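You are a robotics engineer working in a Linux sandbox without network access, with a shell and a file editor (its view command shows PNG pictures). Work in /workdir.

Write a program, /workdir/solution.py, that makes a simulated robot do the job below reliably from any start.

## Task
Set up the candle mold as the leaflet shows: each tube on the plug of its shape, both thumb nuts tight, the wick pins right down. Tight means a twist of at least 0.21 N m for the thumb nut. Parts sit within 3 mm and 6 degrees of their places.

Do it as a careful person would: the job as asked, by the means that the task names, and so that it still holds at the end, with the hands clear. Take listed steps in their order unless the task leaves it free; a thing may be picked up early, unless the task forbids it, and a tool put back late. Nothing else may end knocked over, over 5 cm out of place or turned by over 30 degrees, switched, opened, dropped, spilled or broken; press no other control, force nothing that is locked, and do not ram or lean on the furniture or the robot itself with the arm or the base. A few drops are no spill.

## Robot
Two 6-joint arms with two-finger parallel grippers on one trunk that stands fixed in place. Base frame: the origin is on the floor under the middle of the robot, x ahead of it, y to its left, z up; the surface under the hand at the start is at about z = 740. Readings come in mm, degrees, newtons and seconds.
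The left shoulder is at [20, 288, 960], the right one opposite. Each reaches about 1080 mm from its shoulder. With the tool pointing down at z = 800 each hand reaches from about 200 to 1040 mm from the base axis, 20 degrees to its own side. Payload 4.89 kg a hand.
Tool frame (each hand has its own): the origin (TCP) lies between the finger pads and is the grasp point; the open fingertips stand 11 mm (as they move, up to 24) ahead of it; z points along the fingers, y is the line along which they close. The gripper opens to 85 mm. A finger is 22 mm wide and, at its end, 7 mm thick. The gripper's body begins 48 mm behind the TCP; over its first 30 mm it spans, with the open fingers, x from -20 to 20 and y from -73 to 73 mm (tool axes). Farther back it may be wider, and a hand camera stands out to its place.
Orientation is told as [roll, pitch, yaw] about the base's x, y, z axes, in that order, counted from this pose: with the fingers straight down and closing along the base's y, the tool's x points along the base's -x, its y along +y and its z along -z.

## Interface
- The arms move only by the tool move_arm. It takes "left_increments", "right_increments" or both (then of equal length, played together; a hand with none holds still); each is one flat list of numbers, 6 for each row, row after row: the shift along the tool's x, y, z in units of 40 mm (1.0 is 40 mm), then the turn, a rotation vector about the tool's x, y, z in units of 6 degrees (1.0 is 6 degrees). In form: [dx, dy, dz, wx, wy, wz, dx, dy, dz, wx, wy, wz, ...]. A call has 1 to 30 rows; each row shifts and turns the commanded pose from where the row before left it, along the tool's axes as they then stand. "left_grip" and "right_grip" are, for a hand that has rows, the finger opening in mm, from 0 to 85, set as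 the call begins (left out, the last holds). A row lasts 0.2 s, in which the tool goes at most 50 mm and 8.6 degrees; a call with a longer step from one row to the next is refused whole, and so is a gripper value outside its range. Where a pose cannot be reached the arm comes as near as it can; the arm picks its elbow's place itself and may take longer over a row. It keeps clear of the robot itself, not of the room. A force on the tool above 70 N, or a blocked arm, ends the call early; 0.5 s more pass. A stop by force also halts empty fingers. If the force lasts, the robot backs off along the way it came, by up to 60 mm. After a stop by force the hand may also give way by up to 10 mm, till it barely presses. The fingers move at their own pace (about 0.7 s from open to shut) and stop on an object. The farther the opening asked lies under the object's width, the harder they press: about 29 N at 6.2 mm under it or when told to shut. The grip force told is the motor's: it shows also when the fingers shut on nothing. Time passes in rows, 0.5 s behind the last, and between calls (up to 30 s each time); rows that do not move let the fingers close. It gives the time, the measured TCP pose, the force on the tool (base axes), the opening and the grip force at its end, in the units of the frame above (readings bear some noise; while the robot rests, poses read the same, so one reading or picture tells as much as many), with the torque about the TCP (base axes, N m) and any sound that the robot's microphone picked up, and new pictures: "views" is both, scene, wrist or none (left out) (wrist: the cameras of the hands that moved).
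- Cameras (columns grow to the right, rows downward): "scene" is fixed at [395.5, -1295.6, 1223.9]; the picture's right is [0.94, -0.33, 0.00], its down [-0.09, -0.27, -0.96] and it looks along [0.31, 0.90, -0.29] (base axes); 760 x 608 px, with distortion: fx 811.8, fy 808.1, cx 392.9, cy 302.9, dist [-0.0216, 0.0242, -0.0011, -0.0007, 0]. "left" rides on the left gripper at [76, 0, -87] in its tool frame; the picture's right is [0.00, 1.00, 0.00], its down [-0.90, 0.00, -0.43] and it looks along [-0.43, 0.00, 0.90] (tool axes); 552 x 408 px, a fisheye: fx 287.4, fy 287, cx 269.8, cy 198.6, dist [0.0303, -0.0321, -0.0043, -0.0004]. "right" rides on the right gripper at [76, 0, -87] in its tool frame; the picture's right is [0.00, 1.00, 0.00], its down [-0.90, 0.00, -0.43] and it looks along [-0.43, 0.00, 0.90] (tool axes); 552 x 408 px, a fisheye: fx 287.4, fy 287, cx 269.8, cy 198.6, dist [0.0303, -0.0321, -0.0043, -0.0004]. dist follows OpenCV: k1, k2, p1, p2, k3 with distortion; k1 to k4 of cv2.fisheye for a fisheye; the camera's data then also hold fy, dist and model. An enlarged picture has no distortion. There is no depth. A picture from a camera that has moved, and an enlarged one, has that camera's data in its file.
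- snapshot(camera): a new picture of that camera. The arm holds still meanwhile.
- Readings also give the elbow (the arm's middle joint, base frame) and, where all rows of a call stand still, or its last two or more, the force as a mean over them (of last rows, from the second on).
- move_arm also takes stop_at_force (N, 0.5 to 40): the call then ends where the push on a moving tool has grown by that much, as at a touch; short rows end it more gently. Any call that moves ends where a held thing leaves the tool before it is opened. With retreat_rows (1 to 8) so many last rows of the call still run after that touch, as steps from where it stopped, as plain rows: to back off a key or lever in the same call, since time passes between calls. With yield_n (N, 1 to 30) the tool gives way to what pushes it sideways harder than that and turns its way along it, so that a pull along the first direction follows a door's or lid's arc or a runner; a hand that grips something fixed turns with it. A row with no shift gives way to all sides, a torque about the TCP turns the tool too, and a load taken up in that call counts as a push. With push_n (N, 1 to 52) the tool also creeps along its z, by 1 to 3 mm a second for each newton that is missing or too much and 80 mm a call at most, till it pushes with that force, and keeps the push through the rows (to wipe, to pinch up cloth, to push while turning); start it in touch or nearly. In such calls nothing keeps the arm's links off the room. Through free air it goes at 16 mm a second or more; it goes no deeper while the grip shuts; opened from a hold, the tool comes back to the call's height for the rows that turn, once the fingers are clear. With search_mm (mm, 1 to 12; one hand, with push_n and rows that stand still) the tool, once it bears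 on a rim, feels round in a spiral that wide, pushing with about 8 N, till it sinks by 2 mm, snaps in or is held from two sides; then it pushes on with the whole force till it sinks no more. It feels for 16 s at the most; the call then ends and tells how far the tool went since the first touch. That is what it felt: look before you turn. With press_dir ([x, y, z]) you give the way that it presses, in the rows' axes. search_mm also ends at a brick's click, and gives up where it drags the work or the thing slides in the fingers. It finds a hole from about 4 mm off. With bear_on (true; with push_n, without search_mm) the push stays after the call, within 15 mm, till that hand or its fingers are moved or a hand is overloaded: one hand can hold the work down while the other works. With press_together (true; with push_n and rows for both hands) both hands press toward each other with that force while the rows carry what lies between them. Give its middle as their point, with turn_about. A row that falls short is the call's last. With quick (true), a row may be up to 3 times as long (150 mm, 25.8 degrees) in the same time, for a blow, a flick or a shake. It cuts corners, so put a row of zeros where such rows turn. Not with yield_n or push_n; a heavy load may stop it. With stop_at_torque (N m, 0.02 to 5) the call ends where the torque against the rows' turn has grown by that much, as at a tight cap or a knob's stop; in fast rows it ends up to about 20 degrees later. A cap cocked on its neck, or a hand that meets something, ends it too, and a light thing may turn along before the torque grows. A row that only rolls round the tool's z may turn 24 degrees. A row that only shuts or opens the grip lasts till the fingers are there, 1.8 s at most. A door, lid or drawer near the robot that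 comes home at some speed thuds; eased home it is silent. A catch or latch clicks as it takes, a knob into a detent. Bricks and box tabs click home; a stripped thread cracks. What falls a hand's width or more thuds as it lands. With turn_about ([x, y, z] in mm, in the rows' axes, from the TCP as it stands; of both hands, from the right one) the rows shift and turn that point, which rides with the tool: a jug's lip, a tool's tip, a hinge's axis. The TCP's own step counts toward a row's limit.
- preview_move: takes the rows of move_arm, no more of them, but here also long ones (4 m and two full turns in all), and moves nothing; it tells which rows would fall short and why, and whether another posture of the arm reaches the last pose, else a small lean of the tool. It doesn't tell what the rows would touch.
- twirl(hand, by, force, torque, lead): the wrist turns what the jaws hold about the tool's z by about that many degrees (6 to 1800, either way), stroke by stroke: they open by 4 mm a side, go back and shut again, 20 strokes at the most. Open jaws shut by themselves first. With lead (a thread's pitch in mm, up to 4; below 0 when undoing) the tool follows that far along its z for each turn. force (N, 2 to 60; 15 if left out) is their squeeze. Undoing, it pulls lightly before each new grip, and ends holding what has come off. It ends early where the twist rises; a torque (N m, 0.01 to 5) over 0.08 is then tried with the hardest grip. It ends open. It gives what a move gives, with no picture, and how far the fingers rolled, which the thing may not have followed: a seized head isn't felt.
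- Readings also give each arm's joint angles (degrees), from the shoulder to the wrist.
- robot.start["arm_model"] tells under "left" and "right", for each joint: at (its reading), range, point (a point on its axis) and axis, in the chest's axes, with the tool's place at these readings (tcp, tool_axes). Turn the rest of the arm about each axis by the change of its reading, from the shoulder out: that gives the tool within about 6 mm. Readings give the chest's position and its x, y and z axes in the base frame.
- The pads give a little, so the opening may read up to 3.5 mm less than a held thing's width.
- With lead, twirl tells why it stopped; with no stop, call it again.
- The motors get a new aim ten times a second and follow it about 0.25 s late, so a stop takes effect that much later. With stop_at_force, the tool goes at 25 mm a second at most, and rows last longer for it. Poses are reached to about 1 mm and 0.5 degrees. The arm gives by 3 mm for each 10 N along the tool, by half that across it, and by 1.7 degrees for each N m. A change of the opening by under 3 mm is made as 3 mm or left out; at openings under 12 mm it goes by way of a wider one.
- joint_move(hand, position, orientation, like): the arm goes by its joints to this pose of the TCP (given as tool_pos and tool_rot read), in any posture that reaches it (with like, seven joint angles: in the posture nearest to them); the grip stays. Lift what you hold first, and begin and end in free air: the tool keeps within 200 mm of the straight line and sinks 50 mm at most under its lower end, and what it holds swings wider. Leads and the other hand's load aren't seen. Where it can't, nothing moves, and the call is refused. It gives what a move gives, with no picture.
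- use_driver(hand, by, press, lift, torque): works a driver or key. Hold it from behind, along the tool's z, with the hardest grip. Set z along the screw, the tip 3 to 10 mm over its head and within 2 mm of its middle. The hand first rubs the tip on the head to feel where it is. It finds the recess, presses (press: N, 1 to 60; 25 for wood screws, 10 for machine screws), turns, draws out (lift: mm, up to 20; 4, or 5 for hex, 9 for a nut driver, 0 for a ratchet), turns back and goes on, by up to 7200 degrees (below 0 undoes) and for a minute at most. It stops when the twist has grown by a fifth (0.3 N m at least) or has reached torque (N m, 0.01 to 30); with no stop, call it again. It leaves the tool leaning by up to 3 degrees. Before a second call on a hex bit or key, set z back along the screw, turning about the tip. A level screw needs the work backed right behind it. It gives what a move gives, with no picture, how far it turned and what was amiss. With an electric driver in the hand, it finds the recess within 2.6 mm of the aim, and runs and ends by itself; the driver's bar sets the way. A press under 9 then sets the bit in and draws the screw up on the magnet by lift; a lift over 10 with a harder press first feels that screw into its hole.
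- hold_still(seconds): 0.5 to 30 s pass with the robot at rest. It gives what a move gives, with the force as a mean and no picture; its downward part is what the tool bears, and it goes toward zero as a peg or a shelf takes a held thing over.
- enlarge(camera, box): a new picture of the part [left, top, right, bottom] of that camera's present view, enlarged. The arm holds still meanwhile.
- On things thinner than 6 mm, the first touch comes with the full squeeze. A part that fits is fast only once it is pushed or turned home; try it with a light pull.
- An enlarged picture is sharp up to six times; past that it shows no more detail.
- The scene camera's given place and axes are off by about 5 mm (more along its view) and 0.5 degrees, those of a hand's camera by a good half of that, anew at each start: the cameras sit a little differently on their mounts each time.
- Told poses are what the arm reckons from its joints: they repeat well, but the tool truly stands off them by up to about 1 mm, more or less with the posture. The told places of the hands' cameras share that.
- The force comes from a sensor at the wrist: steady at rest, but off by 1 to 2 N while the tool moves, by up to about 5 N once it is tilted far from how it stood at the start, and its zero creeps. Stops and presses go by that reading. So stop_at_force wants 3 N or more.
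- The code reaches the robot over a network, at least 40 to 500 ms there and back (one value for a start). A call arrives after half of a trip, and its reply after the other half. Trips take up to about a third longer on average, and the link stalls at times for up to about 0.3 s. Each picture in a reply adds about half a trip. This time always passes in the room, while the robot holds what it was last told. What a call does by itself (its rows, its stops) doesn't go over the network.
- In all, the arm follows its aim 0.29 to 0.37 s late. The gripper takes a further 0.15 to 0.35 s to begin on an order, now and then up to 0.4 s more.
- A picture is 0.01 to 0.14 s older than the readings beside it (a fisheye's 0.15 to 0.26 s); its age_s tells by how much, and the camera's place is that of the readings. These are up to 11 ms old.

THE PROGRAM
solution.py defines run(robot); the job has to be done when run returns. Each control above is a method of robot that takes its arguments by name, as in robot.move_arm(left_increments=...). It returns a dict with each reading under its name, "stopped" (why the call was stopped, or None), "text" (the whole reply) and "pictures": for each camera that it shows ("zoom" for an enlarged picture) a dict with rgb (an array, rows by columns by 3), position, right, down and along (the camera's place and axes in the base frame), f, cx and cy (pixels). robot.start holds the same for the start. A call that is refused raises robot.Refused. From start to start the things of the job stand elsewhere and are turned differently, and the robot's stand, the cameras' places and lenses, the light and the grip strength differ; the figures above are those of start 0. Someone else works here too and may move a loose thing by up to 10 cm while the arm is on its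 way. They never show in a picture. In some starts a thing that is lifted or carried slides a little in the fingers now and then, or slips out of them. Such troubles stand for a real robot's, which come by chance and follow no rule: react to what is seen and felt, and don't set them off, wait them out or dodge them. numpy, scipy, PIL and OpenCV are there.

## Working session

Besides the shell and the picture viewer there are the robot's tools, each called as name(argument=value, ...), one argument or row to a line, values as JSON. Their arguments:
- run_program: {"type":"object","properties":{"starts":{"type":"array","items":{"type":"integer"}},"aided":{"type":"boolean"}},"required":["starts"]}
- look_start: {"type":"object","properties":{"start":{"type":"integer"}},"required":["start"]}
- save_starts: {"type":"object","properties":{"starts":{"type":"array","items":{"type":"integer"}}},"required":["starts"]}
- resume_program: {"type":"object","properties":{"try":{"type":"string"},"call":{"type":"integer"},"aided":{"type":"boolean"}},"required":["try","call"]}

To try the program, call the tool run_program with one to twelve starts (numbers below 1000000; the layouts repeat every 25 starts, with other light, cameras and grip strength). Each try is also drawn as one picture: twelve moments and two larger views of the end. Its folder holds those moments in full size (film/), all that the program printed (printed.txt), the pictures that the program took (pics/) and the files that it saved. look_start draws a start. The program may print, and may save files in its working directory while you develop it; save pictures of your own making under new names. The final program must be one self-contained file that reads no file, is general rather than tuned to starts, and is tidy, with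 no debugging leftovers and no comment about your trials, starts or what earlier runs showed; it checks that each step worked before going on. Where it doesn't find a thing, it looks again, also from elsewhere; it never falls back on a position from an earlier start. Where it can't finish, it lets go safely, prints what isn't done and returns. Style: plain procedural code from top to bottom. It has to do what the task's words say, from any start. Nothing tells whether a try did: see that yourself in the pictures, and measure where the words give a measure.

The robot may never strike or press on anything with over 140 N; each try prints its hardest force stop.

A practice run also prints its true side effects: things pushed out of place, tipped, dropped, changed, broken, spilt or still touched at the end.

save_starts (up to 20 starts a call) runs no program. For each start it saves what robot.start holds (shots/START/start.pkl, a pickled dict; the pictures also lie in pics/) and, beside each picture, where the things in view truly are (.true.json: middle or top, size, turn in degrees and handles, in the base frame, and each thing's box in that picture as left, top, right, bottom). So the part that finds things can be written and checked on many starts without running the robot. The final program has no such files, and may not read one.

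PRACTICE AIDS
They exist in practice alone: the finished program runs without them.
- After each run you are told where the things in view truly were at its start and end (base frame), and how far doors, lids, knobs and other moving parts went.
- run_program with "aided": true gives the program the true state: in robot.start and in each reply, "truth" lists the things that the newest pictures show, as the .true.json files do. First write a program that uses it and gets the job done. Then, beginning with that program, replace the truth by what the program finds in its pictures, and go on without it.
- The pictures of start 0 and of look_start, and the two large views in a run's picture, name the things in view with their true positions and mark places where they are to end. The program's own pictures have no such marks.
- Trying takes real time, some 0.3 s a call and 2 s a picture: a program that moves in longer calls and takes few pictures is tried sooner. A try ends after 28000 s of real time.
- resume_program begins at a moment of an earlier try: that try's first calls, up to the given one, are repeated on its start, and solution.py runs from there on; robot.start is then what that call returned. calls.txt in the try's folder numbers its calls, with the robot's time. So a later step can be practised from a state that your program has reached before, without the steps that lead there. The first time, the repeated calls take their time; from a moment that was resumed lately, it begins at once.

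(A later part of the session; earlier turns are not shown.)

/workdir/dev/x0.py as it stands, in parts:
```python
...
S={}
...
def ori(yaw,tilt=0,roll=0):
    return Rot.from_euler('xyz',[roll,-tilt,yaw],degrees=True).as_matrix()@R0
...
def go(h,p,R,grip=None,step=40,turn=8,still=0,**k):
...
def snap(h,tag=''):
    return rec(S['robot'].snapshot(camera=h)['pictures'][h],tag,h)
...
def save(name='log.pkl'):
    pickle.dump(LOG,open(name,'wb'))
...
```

View /workdir/v/s.jpg

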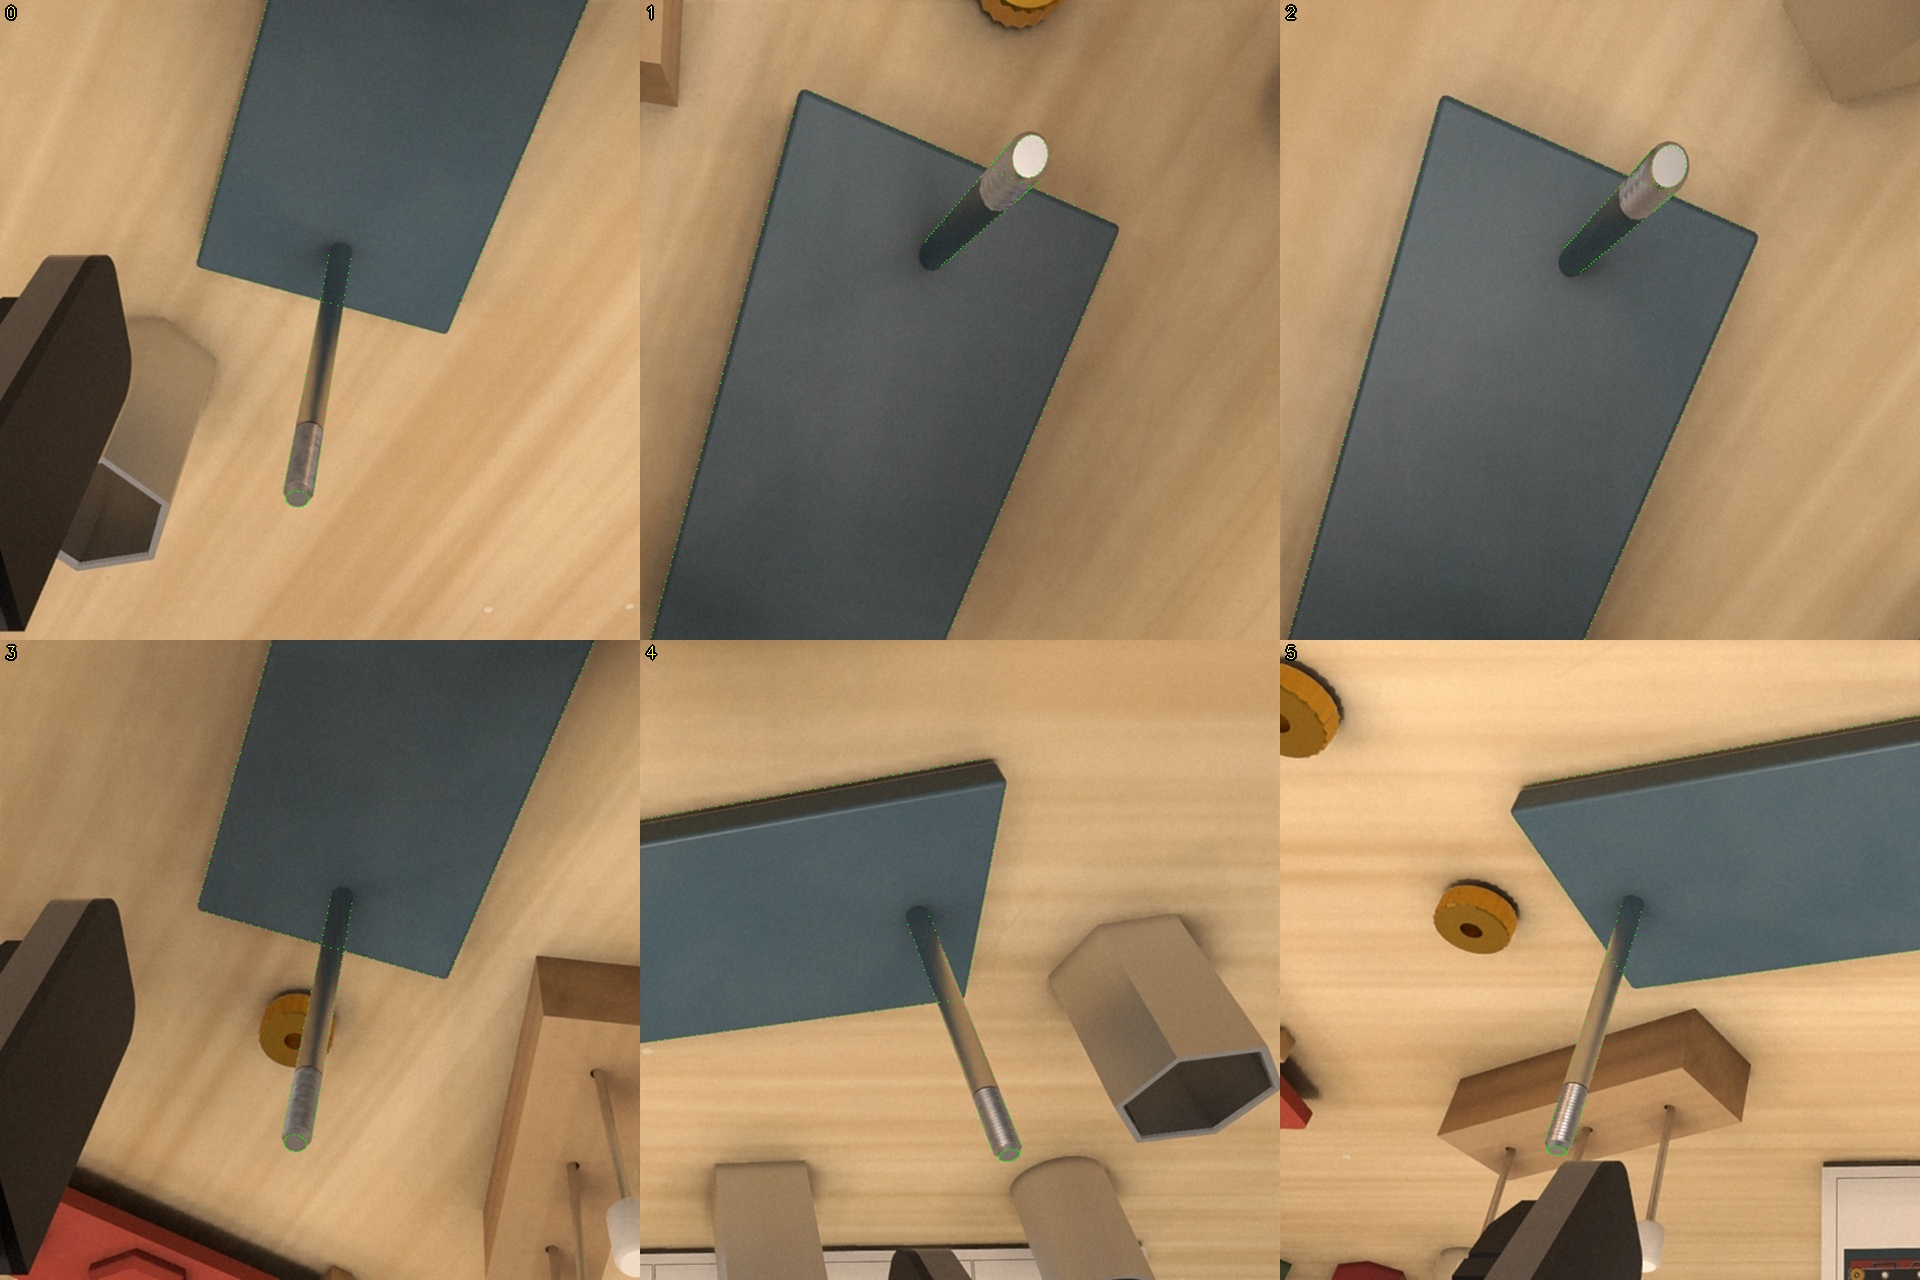

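```bash
cd /workdir; cat dev/x0.py > solution.py; cat >> solution.py <<'E'
def run(robot):
    S['robot']=robot;S['r']=robot.start
    go('left',[400,480,1080],ori(0))
    h='right'
    for x,y in ((646,-480),(850,-480),(850,-170),(646,-150)):
        go(h,[x,y,1050],ori(0),still=2);snap(h,'survey')
    go(h,[400,-480,1080],ori(0))
    h='left'
    for x,y in ((646,170),(850,170)):
        go(h,[x,y,1050],ori(0),still=2);snap(h,'survey')
    save()
E
```

```text
(no output)
```

run_program(
  starts=[0,1,2,3,4,5,6,7,8,9,10,11],
)

```text
start 0: the program ran to its end; ended at 24 s after 14 calls; force stops 0; side effects: none; picture: runs/006_start0/film.png
truly, at the start (base frame, mm): mold base middle [763.0, -26.0, 805.0], turned -79.0 degrees; mold seal middle [802.0, -381.0, 762.0], turned -4.0 degrees; round mold tube middle [939.0, 239.0, 777.0], turned -18.0 degrees; hexagonal mold tube middle [778.0, 198.0, 777.0], turned -79.0 degrees; square mold tube middle [944.0, 67.0, 777.0], turned 3.0 degrees; clamp bar middle [826.0, -479.0, 760.0], turned 174.0 degrees; wick pin middle [903.0, -157.0, 802.0], turned -67.0 degrees; wick pin middle [921.0, -206.0, 802.0], turned -67.0 degrees; wick pin middle [942.0, -250.0, 802.0], turned -67.0 degrees; thumb nut middle [705.0, -246.0, 748.0], turned -55.0 degrees; thumb nut middle [802.0, -221.0, 748.0], turned -92.0 degrees; parts rest middle [800.0, -413.0, 747.0], turned -4.0 degrees
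truly, at the end (base frame, mm): mold base middle [763.0, -26.0, 805.0], turned -79.0 degrees; mold seal middle [802.0, -381.0, 762.0], turned -4.0 degrees; round mold tube middle [939.0, 239.0, 777.0], turned -18.0 degrees; hexagonal mold tube middle [778.0, 198.0, 777.0], turned -79.0 degrees; square mold tube middle [944.0, 67.0, 777.0], turned 3.0 degrees; clamp bar middle [826.0, -479.0, 760.0], turned 174.0 degrees; wick pin middle [903.0, -157.0, 802.0], turned -67.0 degrees; wick pin middle [921.0, -206.0, 802.0], turned -67.0 degrees; wick pin middle [942.0, -250.0, 802.0], turned -67.0 degrees; thumb nut middle [705.0, -246.0, 748.0], turned -55.0 degrees; thumb nut middle [802.0, -221.0, 748.0], turned -92.0 degrees; mold leaflet middle [1104.0, 113.0, 873.0], turned -89.0 degrees

start 1: the program ran to its end; ended at 22 s after 14 calls; force stops 0; side effects: none; picture: runs/006_start1/film.png
truly, at the start (base frame, mm): mold base middle [732.0, -109.0, 805.0], turned 97.0 degrees; mold seal middle [845.0, -440.0, 762.0], turned 0.0 degrees; round mold tube middle [864.0, 181.0, 777.0], turned 73.0 degrees; hexagonal mold tube middle [937.0, -41.0, 777.0], turned -82.0 degrees; square mold tube middle [919.0, 92.0, 777.0], turned 29.0 degrees; clamp bar middle [833.0, -611.0, 754.0], turned -138.0 degrees; wick pin middle [881.0, -179.0, 802.0], turned -89.0 degrees; wick pin middle [880.0, -230.0, 802.0], turned -89.0 degrees; wick pin middle [883.0, -279.0, 802.0], turned -89.0 degrees; thumb nut middle [649.0, -362.0, 748.0], turned -99.0 degrees; thumb nut middle [778.0, -368.0, 748.0], turned -79.0 degrees
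truly, at the end (base frame, mm): mold base middle [732.0, -109.0, 805.0], turned 97.0 degrees; mold seal middle [845.0, -440.0, 762.0], turned 0.0 degrees; round mold tube middle [864.0, 181.0, 777.0], turned 73.0 degrees; hexagonal mold tube middle [937.0, -41.0, 777.0], turned -82.0 degrees; square mold tube middle [919.0, 92.0, 777.0], turned 29.0 degrees; clamp bar middle [833.0, -611.0, 754.0], turned -138.0 degrees; wick pin middle [881.0, -179.0, 802.0], turned -89.0 degrees; wick pin middle [880.0, -230.0, 802.0], turned -89.0 degrees; wick pin middle [883.0, -279.0, 802.0], turned -89.0 degrees; thumb nut middle [649.0, -362.0, 748.0], turned -99.0 degrees; thumb nut middle [778.0, -368.0, 748.0], turned -79.0 degrees; mold leaflet middle [1092.0, 71.0, 873.0], turned -94.0 degrees

start 2: the program ran to its end; ended at 21 s after 14 calls; force stops 0; side effects: none; picture: runs/006_start2/film.png
truly, at the start (base frame, mm): mold base middle [674.0, -65.0, 805.0], turned -21.0 degrees; mold seal middle [927.0, -423.0, 762.0], turned 170.0 degrees; round mold tube middle [739.0, 192.0, 777.0], turned -56.0 degrees; hexagonal mold tube middle [839.0, 92.0, 777.0], turned 128.0 degrees; square mold tube middle [929.0, 89.0, 777.0], turned -104.0 degrees; clamp bar middle [858.0, -564.0, 746.0], turned -8.0 degrees; wick pin middle [893.0, -77.0, 802.0], turned -76.0 degrees; wick pin middle [903.0, -128.0, 802.0], turned -76.0 degrees; wick pin middle [916.0, -174.0, 802.0], turned -76.0 degrees; thumb nut middle [703.0, -306.0, 748.0], turned -91.0 degrees; thumb nut middle [729.0, -249.0, 748.0], turned -122.0 degrees; parts rest middle [839.0, -420.0, 747.0], turned 0.0 degrees
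truly, at the end (base frame, mm): mold base middle [674.0, -65.0, 805.0], turned -21.0 degrees; mold seal middle [927.0, -423.0, 762.0], turned 170.0 degrees; round mold tube middle [739.0, 192.0, 777.0], turned -56.0 degrees; hexagonal mold tube middle [839.0, 92.0, 777.0], turned 128.0 degrees; square mold tube middle [929.0, 89.0, 777.0], turned -104.0 degrees; clamp bar middle [858.0, -564.0, 746.0], turned -8.0 degrees; wick pin middle [893.0, -77.0, 802.0], turned -76.0 degrees; wick pin middle [903.0, -128.0, 802.0], turned -76.0 degrees; wick pin middle [916.0, -174.0, 802.0], turned -76.0 degrees; thumb nut middle [703.0, -306.0, 748.0], turned -91.0 degrees; thumb nut middle [729.0, -249.0, 748.0], turned -122.0 degrees; mold leaflet middle [1084.0, -5.0, 873.0], turned -90.0 degrees; pin block middle [904.0, -127.0, 758.0], turned -76.0 degrees

start 3: the program ran to its end; ended at 23 s after 14 calls; force stops 0; side effects: none; picture: runs/006_start3/film.png
truly, at the start (base frame, mm): mold base middle [679.0, -136.0, 805.0], turned 158.0 degrees; mold seal middle [843.0, -413.0, 762.0], turned -2.0 degrees; round mold tube middle [881.0, 120.0, 777.0], turned -159.0 degrees; hexagonal mold tube middle [696.0, 53.0, 777.0], turned -146.0 degrees; square mold tube middle [927.0, -50.0, 777.0], turned 136.0 degrees; clamp bar middle [869.0, -620.0, 746.0], turned 180.0 degrees; wick pin middle [923.0, -191.0, 802.0], turned -101.0 degrees; wick pin middle [911.0, -241.0, 802.0], turned -101.0 degrees; wick pin middle [903.0, -290.0, 802.0], turned -101.0 degrees; thumb nut middle [628.0, -280.0, 748.0], turned -107.0 degrees; thumb nut middle [744.0, -306.0, 748.0], turned -62.0 degrees; parts rest middle [842.0, -445.0, 747.0],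 turned -2.0 degrees
truly, at the end (base frame, mm): mold base middle [679.0, -136.0, 805.0], turned 158.0 degrees; mold seal middle [843.0, -413.0, 762.0], turned -2.0 degrees; round mold tube middle [881.0, 120.0, 777.0], turned -159.0 degrees; hexagonal mold tube middle [696.0, 53.0, 777.0], turned -146.0 degrees; square mold tube middle [927.0, -50.0, 777.0], turned 136.0 degrees; clamp bar middle [869.0, -620.0, 746.0], turned 180.0 degrees; wick pin middle [923.0, -191.0, 802.0], turned -101.0 degrees; wick pin middle [911.0, -241.0, 802.0], turned -101.0 degrees; wick pin middle [903.0, -290.0, 802.0], turned -101.0 degrees; thumb nut middle [628.0, -280.0, 748.0], turned -107.0 degrees; thumb nut middle [744.0, -306.0, 748.0], turned -62.0 degrees; mold leaflet middle [1088.0, -39.0, 873.0], turned -90.0 degrees

start 4: the program ran to its end; ended at 23 s after 14 calls; force stops 0; side effects: none; picture: runs/006_start4/film.png
truly, at the start (base frame, mm): mold base middle [743.0, -44.0, 805.0], turned -178.0 degrees; mold seal middle [805.0, -359.0, 759.0], turned -13.0 degrees; round mold tube middle [882.0, 203.0, 777.0], turned -90.0 degrees; hexagonal mold tube middle [756.0, 241.0, 777.0], turned -9.0 degrees; square mold tube middle [796.0, 125.0, 777.0], turned -156.0 degrees; clamp bar middle [799.0, -455.0, 760.0], turned -175.0 degrees; wick pin middle [910.0, -161.0, 802.0], turned -87.0 degrees; wick pin middle [910.0, -212.0, 802.0], turned -88.0 degrees; wick pin middle [914.0, -260.0, 802.0], turned -88.0 degrees; thumb nut middle [811.0, -317.0, 748.0], turned -100.0 degrees; thumb nut middle [721.0, -148.0, 748.0], turned -92.0 degrees
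truly, at the end (base frame, mm): mold base middle [743.0, -44.0, 805.0], turned -178.0 degrees; mold seal middle [805.0, -359.0, 759.0], turned -13.0 degrees; round mold tube middle [882.0, 203.0, 777.0], turned -90.0 degrees; hexagonal mold tube middle [756.0, 241.0, 777.0], turned -9.0 degrees; square mold tube middle [796.0, 125.0, 777.0], turned -156.0 degrees; clamp bar middle [799.0, -455.0, 760.0], turned -175.0 degrees; wick pin middle [910.0, -161.0, 802.0], turned -87.0 degrees; wick pin middle [910.0, -212.0, 802.0], turned -88.0 degrees; wick pin middle [914.0, -260.0, 802.0], turned -88.0 degrees; thumb nut middle [811.0, -317.0, 748.0], turned -100.0 degrees; thumb nut middle [721.0, -148.0, 748.0], turned -92.0 degrees; mold leaflet middle [1071.0, 74.0, 873.0], turned -89.0 degrees

start 5: the program ran to its end; ended at 26 s after 14 calls; force stops 0; side effects: none; picture: runs/006_start5/film.png
truly, at the start (base frame, mm): mold base middle [654.0, -173.0, 805.0], turned -177.0 degrees; mold seal middle [820.0, -462.0, 762.0], turned -4.0 degrees; round mold tube middle [767.0, 177.0, 777.0], turned 130.0 degrees; hexagonal mold tube middle [720.0, 22.0, 777.0], turned -93.0 degrees; square mold tube middle [822.0, -52.0, 777.0], turned -114.0 degrees; clamp bar middle [815.0, -539.0, 760.0], turned -4.0 degrees; wick pin middle [891.0, -136.0, 802.0], turned -79.0 degrees; wick pin middle [898.0, -187.0, 802.0], turned -79.0 degrees; wick pin middle [909.0, -234.0, 802.0], turned -79.0 degrees; thumb nut middle [684.0, -390.0, 748.0], turned -175.0 degrees; thumb nut middle [716.0, -332.0, 748.0], turned -80.0 degrees; parts rest middle [818.0, -494.0, 747.0], turned -4.0 degrees
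truly, at the end (base frame, mm): mold base middle [654.0, -173.0, 805.0], turned -177.0 degrees; mold seal middle [820.0, -462.0, 762.0], turned -4.0 degrees; round mold tube middle [767.0, 177.0, 777.0], turned 130.0 degrees; hexagonal mold tube middle [720.0, 22.0, 777.0], turned -93.0 degrees; square mold tube middle [822.0, -52.0, 777.0], turned -114.0 degrees; clamp bar middle [815.0, -539.0, 760.0], turned -4.0 degrees; wick pin middle [891.0, -136.0, 802.0], turned -79.0 degrees; wick pin middle [898.0, -187.0, 802.0], turned -79.0 degrees; wick pin middle [909.0, -234.0, 802.0], turned -79.0 degrees; thumb nut middle [684.0, -390.0, 748.0], turned -175.0 degrees; thumb nut middle [716.0, -332.0, 748.0], turned -80.0 degrees; mold leaflet middle [1112.0, -70.0, 873.0], turned -92.0 degrees

start 6: the program ran to its end; ended at 26 s after 14 calls; force stops 0; side effects: none; picture: runs/006_start6/film.png
truly, at the start (base frame, mm): mold base middle [690.0, -97.0, 805.0], turned 26.0 degrees; mold seal middle [875.0, -375.0, 762.0], turned -9.0 degrees; round mold tube middle [736.0, 209.0, 777.0], turned 16.0 degrees; hexagonal mold tube middle [704.0, 124.0, 777.0], turned 72.0 degrees; square mold tube middle [876.0, 246.0, 777.0], turned -48.0 degrees; clamp bar middle [737.0, -549.0, 746.0], turned 32.0 degrees; wick pin middle [905.0, -82.0, 802.0], turned -97.0 degrees; wick pin middle [897.0, -132.0, 802.0], turned -97.0 degrees; wick pin middle [893.0, -181.0, 802.0], turned -97.0 degrees; thumb nut middle [613.0, -267.0, 748.0], turned -148.0 degrees; thumb nut middle [912.0, -275.0, 748.0], turned 57.0 degrees; parts rest middle [870.0, -407.0, 747.0], turned -9.0 degrees
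truly, at the end (base frame, mm): mold base middle [690.0, -97.0, 805.0], turned 26.0 degrees; mold seal middle [875.0, -375.0, 762.0], turned -9.0 degrees; round mold tube middle [736.0, 209.0, 777.0], turned 16.0 degrees; hexagonal mold tube middle [704.0, 124.0, 777.0], turned 72.0 degrees; square mold tube middle [876.0, 246.0, 777.0], turned -48.0 degrees; clamp bar middle [737.0, -549.0, 746.0], turned 32.0 degrees; wick pin middle [905.0, -82.0, 802.0], turned -97.0 degrees; wick pin middle [897.0, -132.0, 802.0], turned -97.0 degrees; wick pin middle [893.0, -181.0, 802.0], turned -97.0 degrees; thumb nut middle [613.0, -267.0, 748.0], turned -148.0 degrees; thumb nut middle [912.0, -275.0, 748.0], turned 57.0 degrees; mold leaflet middle [1079.0, 77.0, 873.0], turned -90.0 degrees; pin block middle [898.0, -133.0, 758.0], turned -97.0 degrees

start 7: the program ran to its end; ended at 22 s after 14 calls; force stops 0; side effects: none; picture: runs/006_start7/film.png
truly, at the start (base frame, mm): mold base middle [766.0, -48.0, 805.0], turned -103.0 degrees; mold seal middle [906.0, -397.0, 762.0], turned 6.0 degrees; round mold tube middle [900.0, 217.0, 777.0], turned 104.0 degrees; hexagonal mold tube middle [803.0, 156.0, 777.0], turned 87.0 degrees; square mold tube middle [952.0, 77.0, 777.0], turned 122.0 degrees; clamp bar middle [878.0, -597.0, 746.0], turned 131.0 degrees; wick pin middle [905.0, -206.0, 802.0], turned -74.0 degrees; wick pin middle [916.0, -256.0, 802.0], turned -74.0 degrees; wick pin middle [931.0, -302.0, 802.0], turned -74.0 degrees; thumb nut middle [666.0, -278.0, 748.0], turned -67.0 degrees; thumb nut middle [783.0, -316.0, 748.0], turned 96.0 degrees
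truly, at the end (base frame, mm): mold base middle [766.0, -48.0, 805.0], turned -103.0 degrees; mold seal middle [906.0, -397.0, 762.0], turned 6.0 degrees; round mold tube middle [900.0, 217.0, 777.0], turned 104.0 degrees; hexagonal mold tube middle [803.0, 156.0, 777.0], turned 87.0 degrees; square mold tube middle [952.0, 77.0, 777.0], turned 122.0 degrees; clamp bar middle [878.0, -597.0, 746.0], turned 131.0 degrees; wick pin middle [905.0, -206.0, 802.0], turned -74.0 degrees; wick pin middle [916.0, -256.0, 802.0], turned -74.0 degrees; wick pin middle [931.0, -302.0, 802.0], turned -74.0 degrees; thumb nut middle [666.0, -278.0, 748.0], turned -67.0 degrees; thumb nut middle [783.0, -316.0, 748.0], turned 96.0 degrees; mold leaflet middle [1112.0, -4.0, 873.0], turned -92.0 degrees

start 8: the program ran to its end; ended at 21 s after 14 calls; force stops 0; side effects: none; picture: runs/006_start8/film.png
truly, at the start (base frame, mm): mold base middle [715.0, -53.0, 805.0], turned 8.0 degrees; mold seal middle [709.0, -360.0, 762.0], turned -1.0 degrees; round mold tube middle [872.0, 293.0, 777.0], turned -107.0 degrees; hexagonal mold tube middle [676.0, 146.0, 777.0], turned -155.0 degrees; square mold tube middle [878.0, 89.0, 777.0], turned 22.0 degrees; clamp bar middle [999.0, -481.0, 746.0], turned -69.0 degrees; wick pin middle [957.0, -118.0, 802.0], turned -107.0 degrees; wick pin middle [940.0, -166.0, 802.0], turned -107.0 degrees; wick pin middle [927.0, -213.0, 802.0], turned -107.0 degrees; thumb nut middle [622.0, -311.0, 748.0], turned -87.0 degrees; thumb nut middle [783.0, -163.0, 748.0], turned 126.0 degrees; parts rest middle [724.0, -425.0, 747.0], turned 3.0 degrees
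truly, at the end (base frame, mm): mold base middle [715.0, -53.0, 805.0], turned 8.0 degrees; mold seal middle [709.0, -360.0, 762.0], turned -1.0 degrees; round mold tube middle [872.0, 293.0, 777.0], turned -107.0 degrees; hexagonal mold tube middle [676.0, 146.0, 777.0], turned -155.0 degrees; square mold tube middle [878.0, 89.0, 777.0], turned 22.0 degrees; clamp bar middle [999.0, -481.0, 746.0], turned -69.0 degrees; wick pin middle [957.0, -118.0, 802.0], turned -107.0 degrees; wick pin middle [940.0, -166.0, 802.0], turned -107.0 degrees; wick pin middle [927.0, -213.0, 802.0], turned -107.0 degrees; thumb nut middle [622.0, -311.0, 748.0], turned -87.0 degrees; thumb nut middle [783.0, -163.0, 748.0], turned 126.0 degrees; mold leaflet middle [1048.0, 164.0, 873.0], turned -84.0 degrees

start 9: the program ran to its end; ended at 26 s after 14 calls; force stops 0; side effects: none; picture: runs/006_start9/film.png
truly, at the start (base frame, mm): mold base middle [696.0, -105.0, 805.0], turned -16.0 degrees; mold seal middle [991.0, -417.0, 748.0], turned 91.0 degrees; round mold tube middle [827.0, 287.0, 777.0], turned -155.0 degrees; hexagonal mold tube middle [909.0, 50.0, 777.0], turned -95.0 degrees; square mold tube middle [914.0, 158.0, 777.0], turned -63.0 degrees; clamp bar middle [625.0, -383.0, 746.0], turned -107.0 degrees; wick pin middle [920.0, -178.0, 802.0], turned -92.0 degrees; wick pin middle [917.0, -229.0, 802.0], turned -92.0 degrees; wick pin middle [917.0, -278.0, 802.0], turned -92.0 degrees; thumb nut middle [744.0, -295.0, 748.0], turned 29.0 degrees; thumb nut middle [856.0, -251.0, 748.0], turned 16.0 degrees; parts rest middle [850.0, -455.0, 747.0], turned 0.0 degrees
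truly, at the end (base frame, mm): mold base middle [696.0, -105.0, 805.0], turned -16.0 degrees; mold seal middle [991.0, -417.0, 748.0], turned 91.0 degrees; round mold tube middle [827.0, 287.0, 777.0], turned -155.0 degrees; hexagonal mold tube middle [909.0, 50.0, 777.0], turned -95.0 degrees; square mold tube middle [914.0, 158.0, 777.0], turned -63.0 degrees; clamp bar middle [625.0, -383.0, 746.0], turned -107.0 degrees; wick pin middle [920.0, -178.0, 802.0], turned -92.0 degrees; wick pin middle [917.0, -229.0, 802.0], turned -92.0 degrees; wick pin middle [917.0, -278.0, 802.0], turned -92.0 degrees; thumb nut middle [744.0, -295.0, 748.0], turned 29.0 degrees; thumb nut middle [856.0, -251.0, 748.0], turned 16.0 degrees; mold leaflet middle [1071.0, 56.0, 873.0], turned -93.0 degrees

start 10: the program ran to its end; ended at 26 s after 14 calls; force stops 0; side effects: none; picture: runs/006_start10/film.png
truly, at the start (base frame, mm): mold base middle [758.0, -62.0, 805.0], turned -79.0 degrees; mold seal middle [803.0, -377.0, 762.0], turned 177.0 degrees; round mold tube middle [775.0, 290.0, 777.0], turned -72.0 degrees; hexagonal mold tube middle [744.0, 164.0, 777.0], turned -25.0 degrees; square mold tube middle [870.0, 139.0, 777.0], turned 100.0 degrees; clamp bar middle [906.0, -541.0, 755.0], turned -23.0 degrees; wick pin middle [932.0, -155.0, 802.0], turned -107.0 degrees; wick pin middle [915.0, -204.0, 802.0], turned -107.0 degrees; wick pin middle [903.0, -251.0, 802.0], turned -107.0 degrees; thumb nut middle [721.0, -273.0, 748.0], turned -108.0 degrees; thumb nut middle [777.0, -288.0, 748.0], turned -166.0 degrees; parts rest middle [774.0, -417.0, 747.0], turned -18.0 degrees
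truly, at the end (base frame, mm): mold base middle [758.0, -62.0, 805.0], turned -79.0 degrees; mold seal middle [803.0, -377.0, 762.0], turned 177.0 degrees; round mold tube middle [775.0, 290.0, 777.0], turned -72.0 degrees; hexagonal mold tube middle [744.0, 164.0, 777.0], turned -25.0 degrees; square mold tube middle [870.0, 139.0, 777.0], turned 100.0 degrees; clamp bar middle [906.0, -541.0, 755.0], turned -23.0 degrees; wick pin middle [932.0, -155.0, 802.0], turned -107.0 degrees; wick pin middle [915.0, -204.0, 802.0], turned -107.0 degrees; wick pin middle [903.0, -251.0, 802.0], turned -107.0 degrees; thumb nut middle [721.0, -273.0, 748.0], turned -108.0 degrees; thumb nut middle [777.0, -288.0, 748.0], turned -166.0 degrees; mold leaflet middle [1104.0, 36.0, 873.0], turned -87.0 degrees

start 11: the program ran to its end; ended at 28 s after 14 calls; force stops 0; side effects: none; picture: runs/006_start11/film.png
truly, at the start (base frame, mm): mold base middle [674.0, -89.0, 805.0], turned 20.0 degrees; mold seal middle [894.0, -363.0, 762.0], turned 5.0 degrees; round mold tube middle [911.0, 262.0, 777.0], turned 100.0 degrees; hexagonal mold tube middle [876.0, 101.0, 777.0], turned -162.0 degrees; square mold tube middle [838.0, 191.0, 777.0], turned -84.0 degrees; clamp bar middle [876.0, -551.0, 746.0], turned -160.0 degrees; wick pin middle [888.0, -113.0, 802.0], turned -91.0 degrees; wick pin middle [885.0, -164.0, 802.0], turned -91.0 degrees; wick pin middle [886.0, -213.0, 802.0], turned -91.0 degrees; thumb nut middle [753.0, -276.0, 748.0], turned -121.0 degrees; thumb nut middle [863.0, -280.0, 748.0], turned 108.0 degrees; pin block middle [887.0, -165.0, 758.0], turned -91.0 degrees; parts rest middle [897.0, -395.0, 747.0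], turned 5.0 degrees
truly, at the end (base frame, mm): mold base middle [674.0, -89.0, 805.0], turned 20.0 degrees; mold seal middle [894.0, -363.0, 762.0], turned 5.0 degrees; round mold tube middle [911.0, 262.0, 777.0], turned 100.0 degrees; hexagonal mold tube middle [876.0, 101.0, 777.0], turned -162.0 degrees; square mold tube middle [838.0, 191.0, 777.0], turned -84.0 degrees; clamp bar middle [876.0, -551.0, 746.0], turned -160.0 degrees; wick pin middle [888.0, -113.0, 802.0], turned -91.0 degrees; wick pin middle [885.0, -164.0, 802.0], turned -91.0 degrees; wick pin middle [886.0, -213.0, 802.0], turned -91.0 degrees; thumb nut middle [753.0, -276.0, 748.0], turned -121.0 degrees; thumb nut middle [863.0, -280.0, 748.0], turned 108.0 degrees; mold leaflet middle [1090.0, 130.0, 873.0], turned -94.0 degrees; pin block middle [887.0, -165.0, 758.0], turned -91.0 degrees
```

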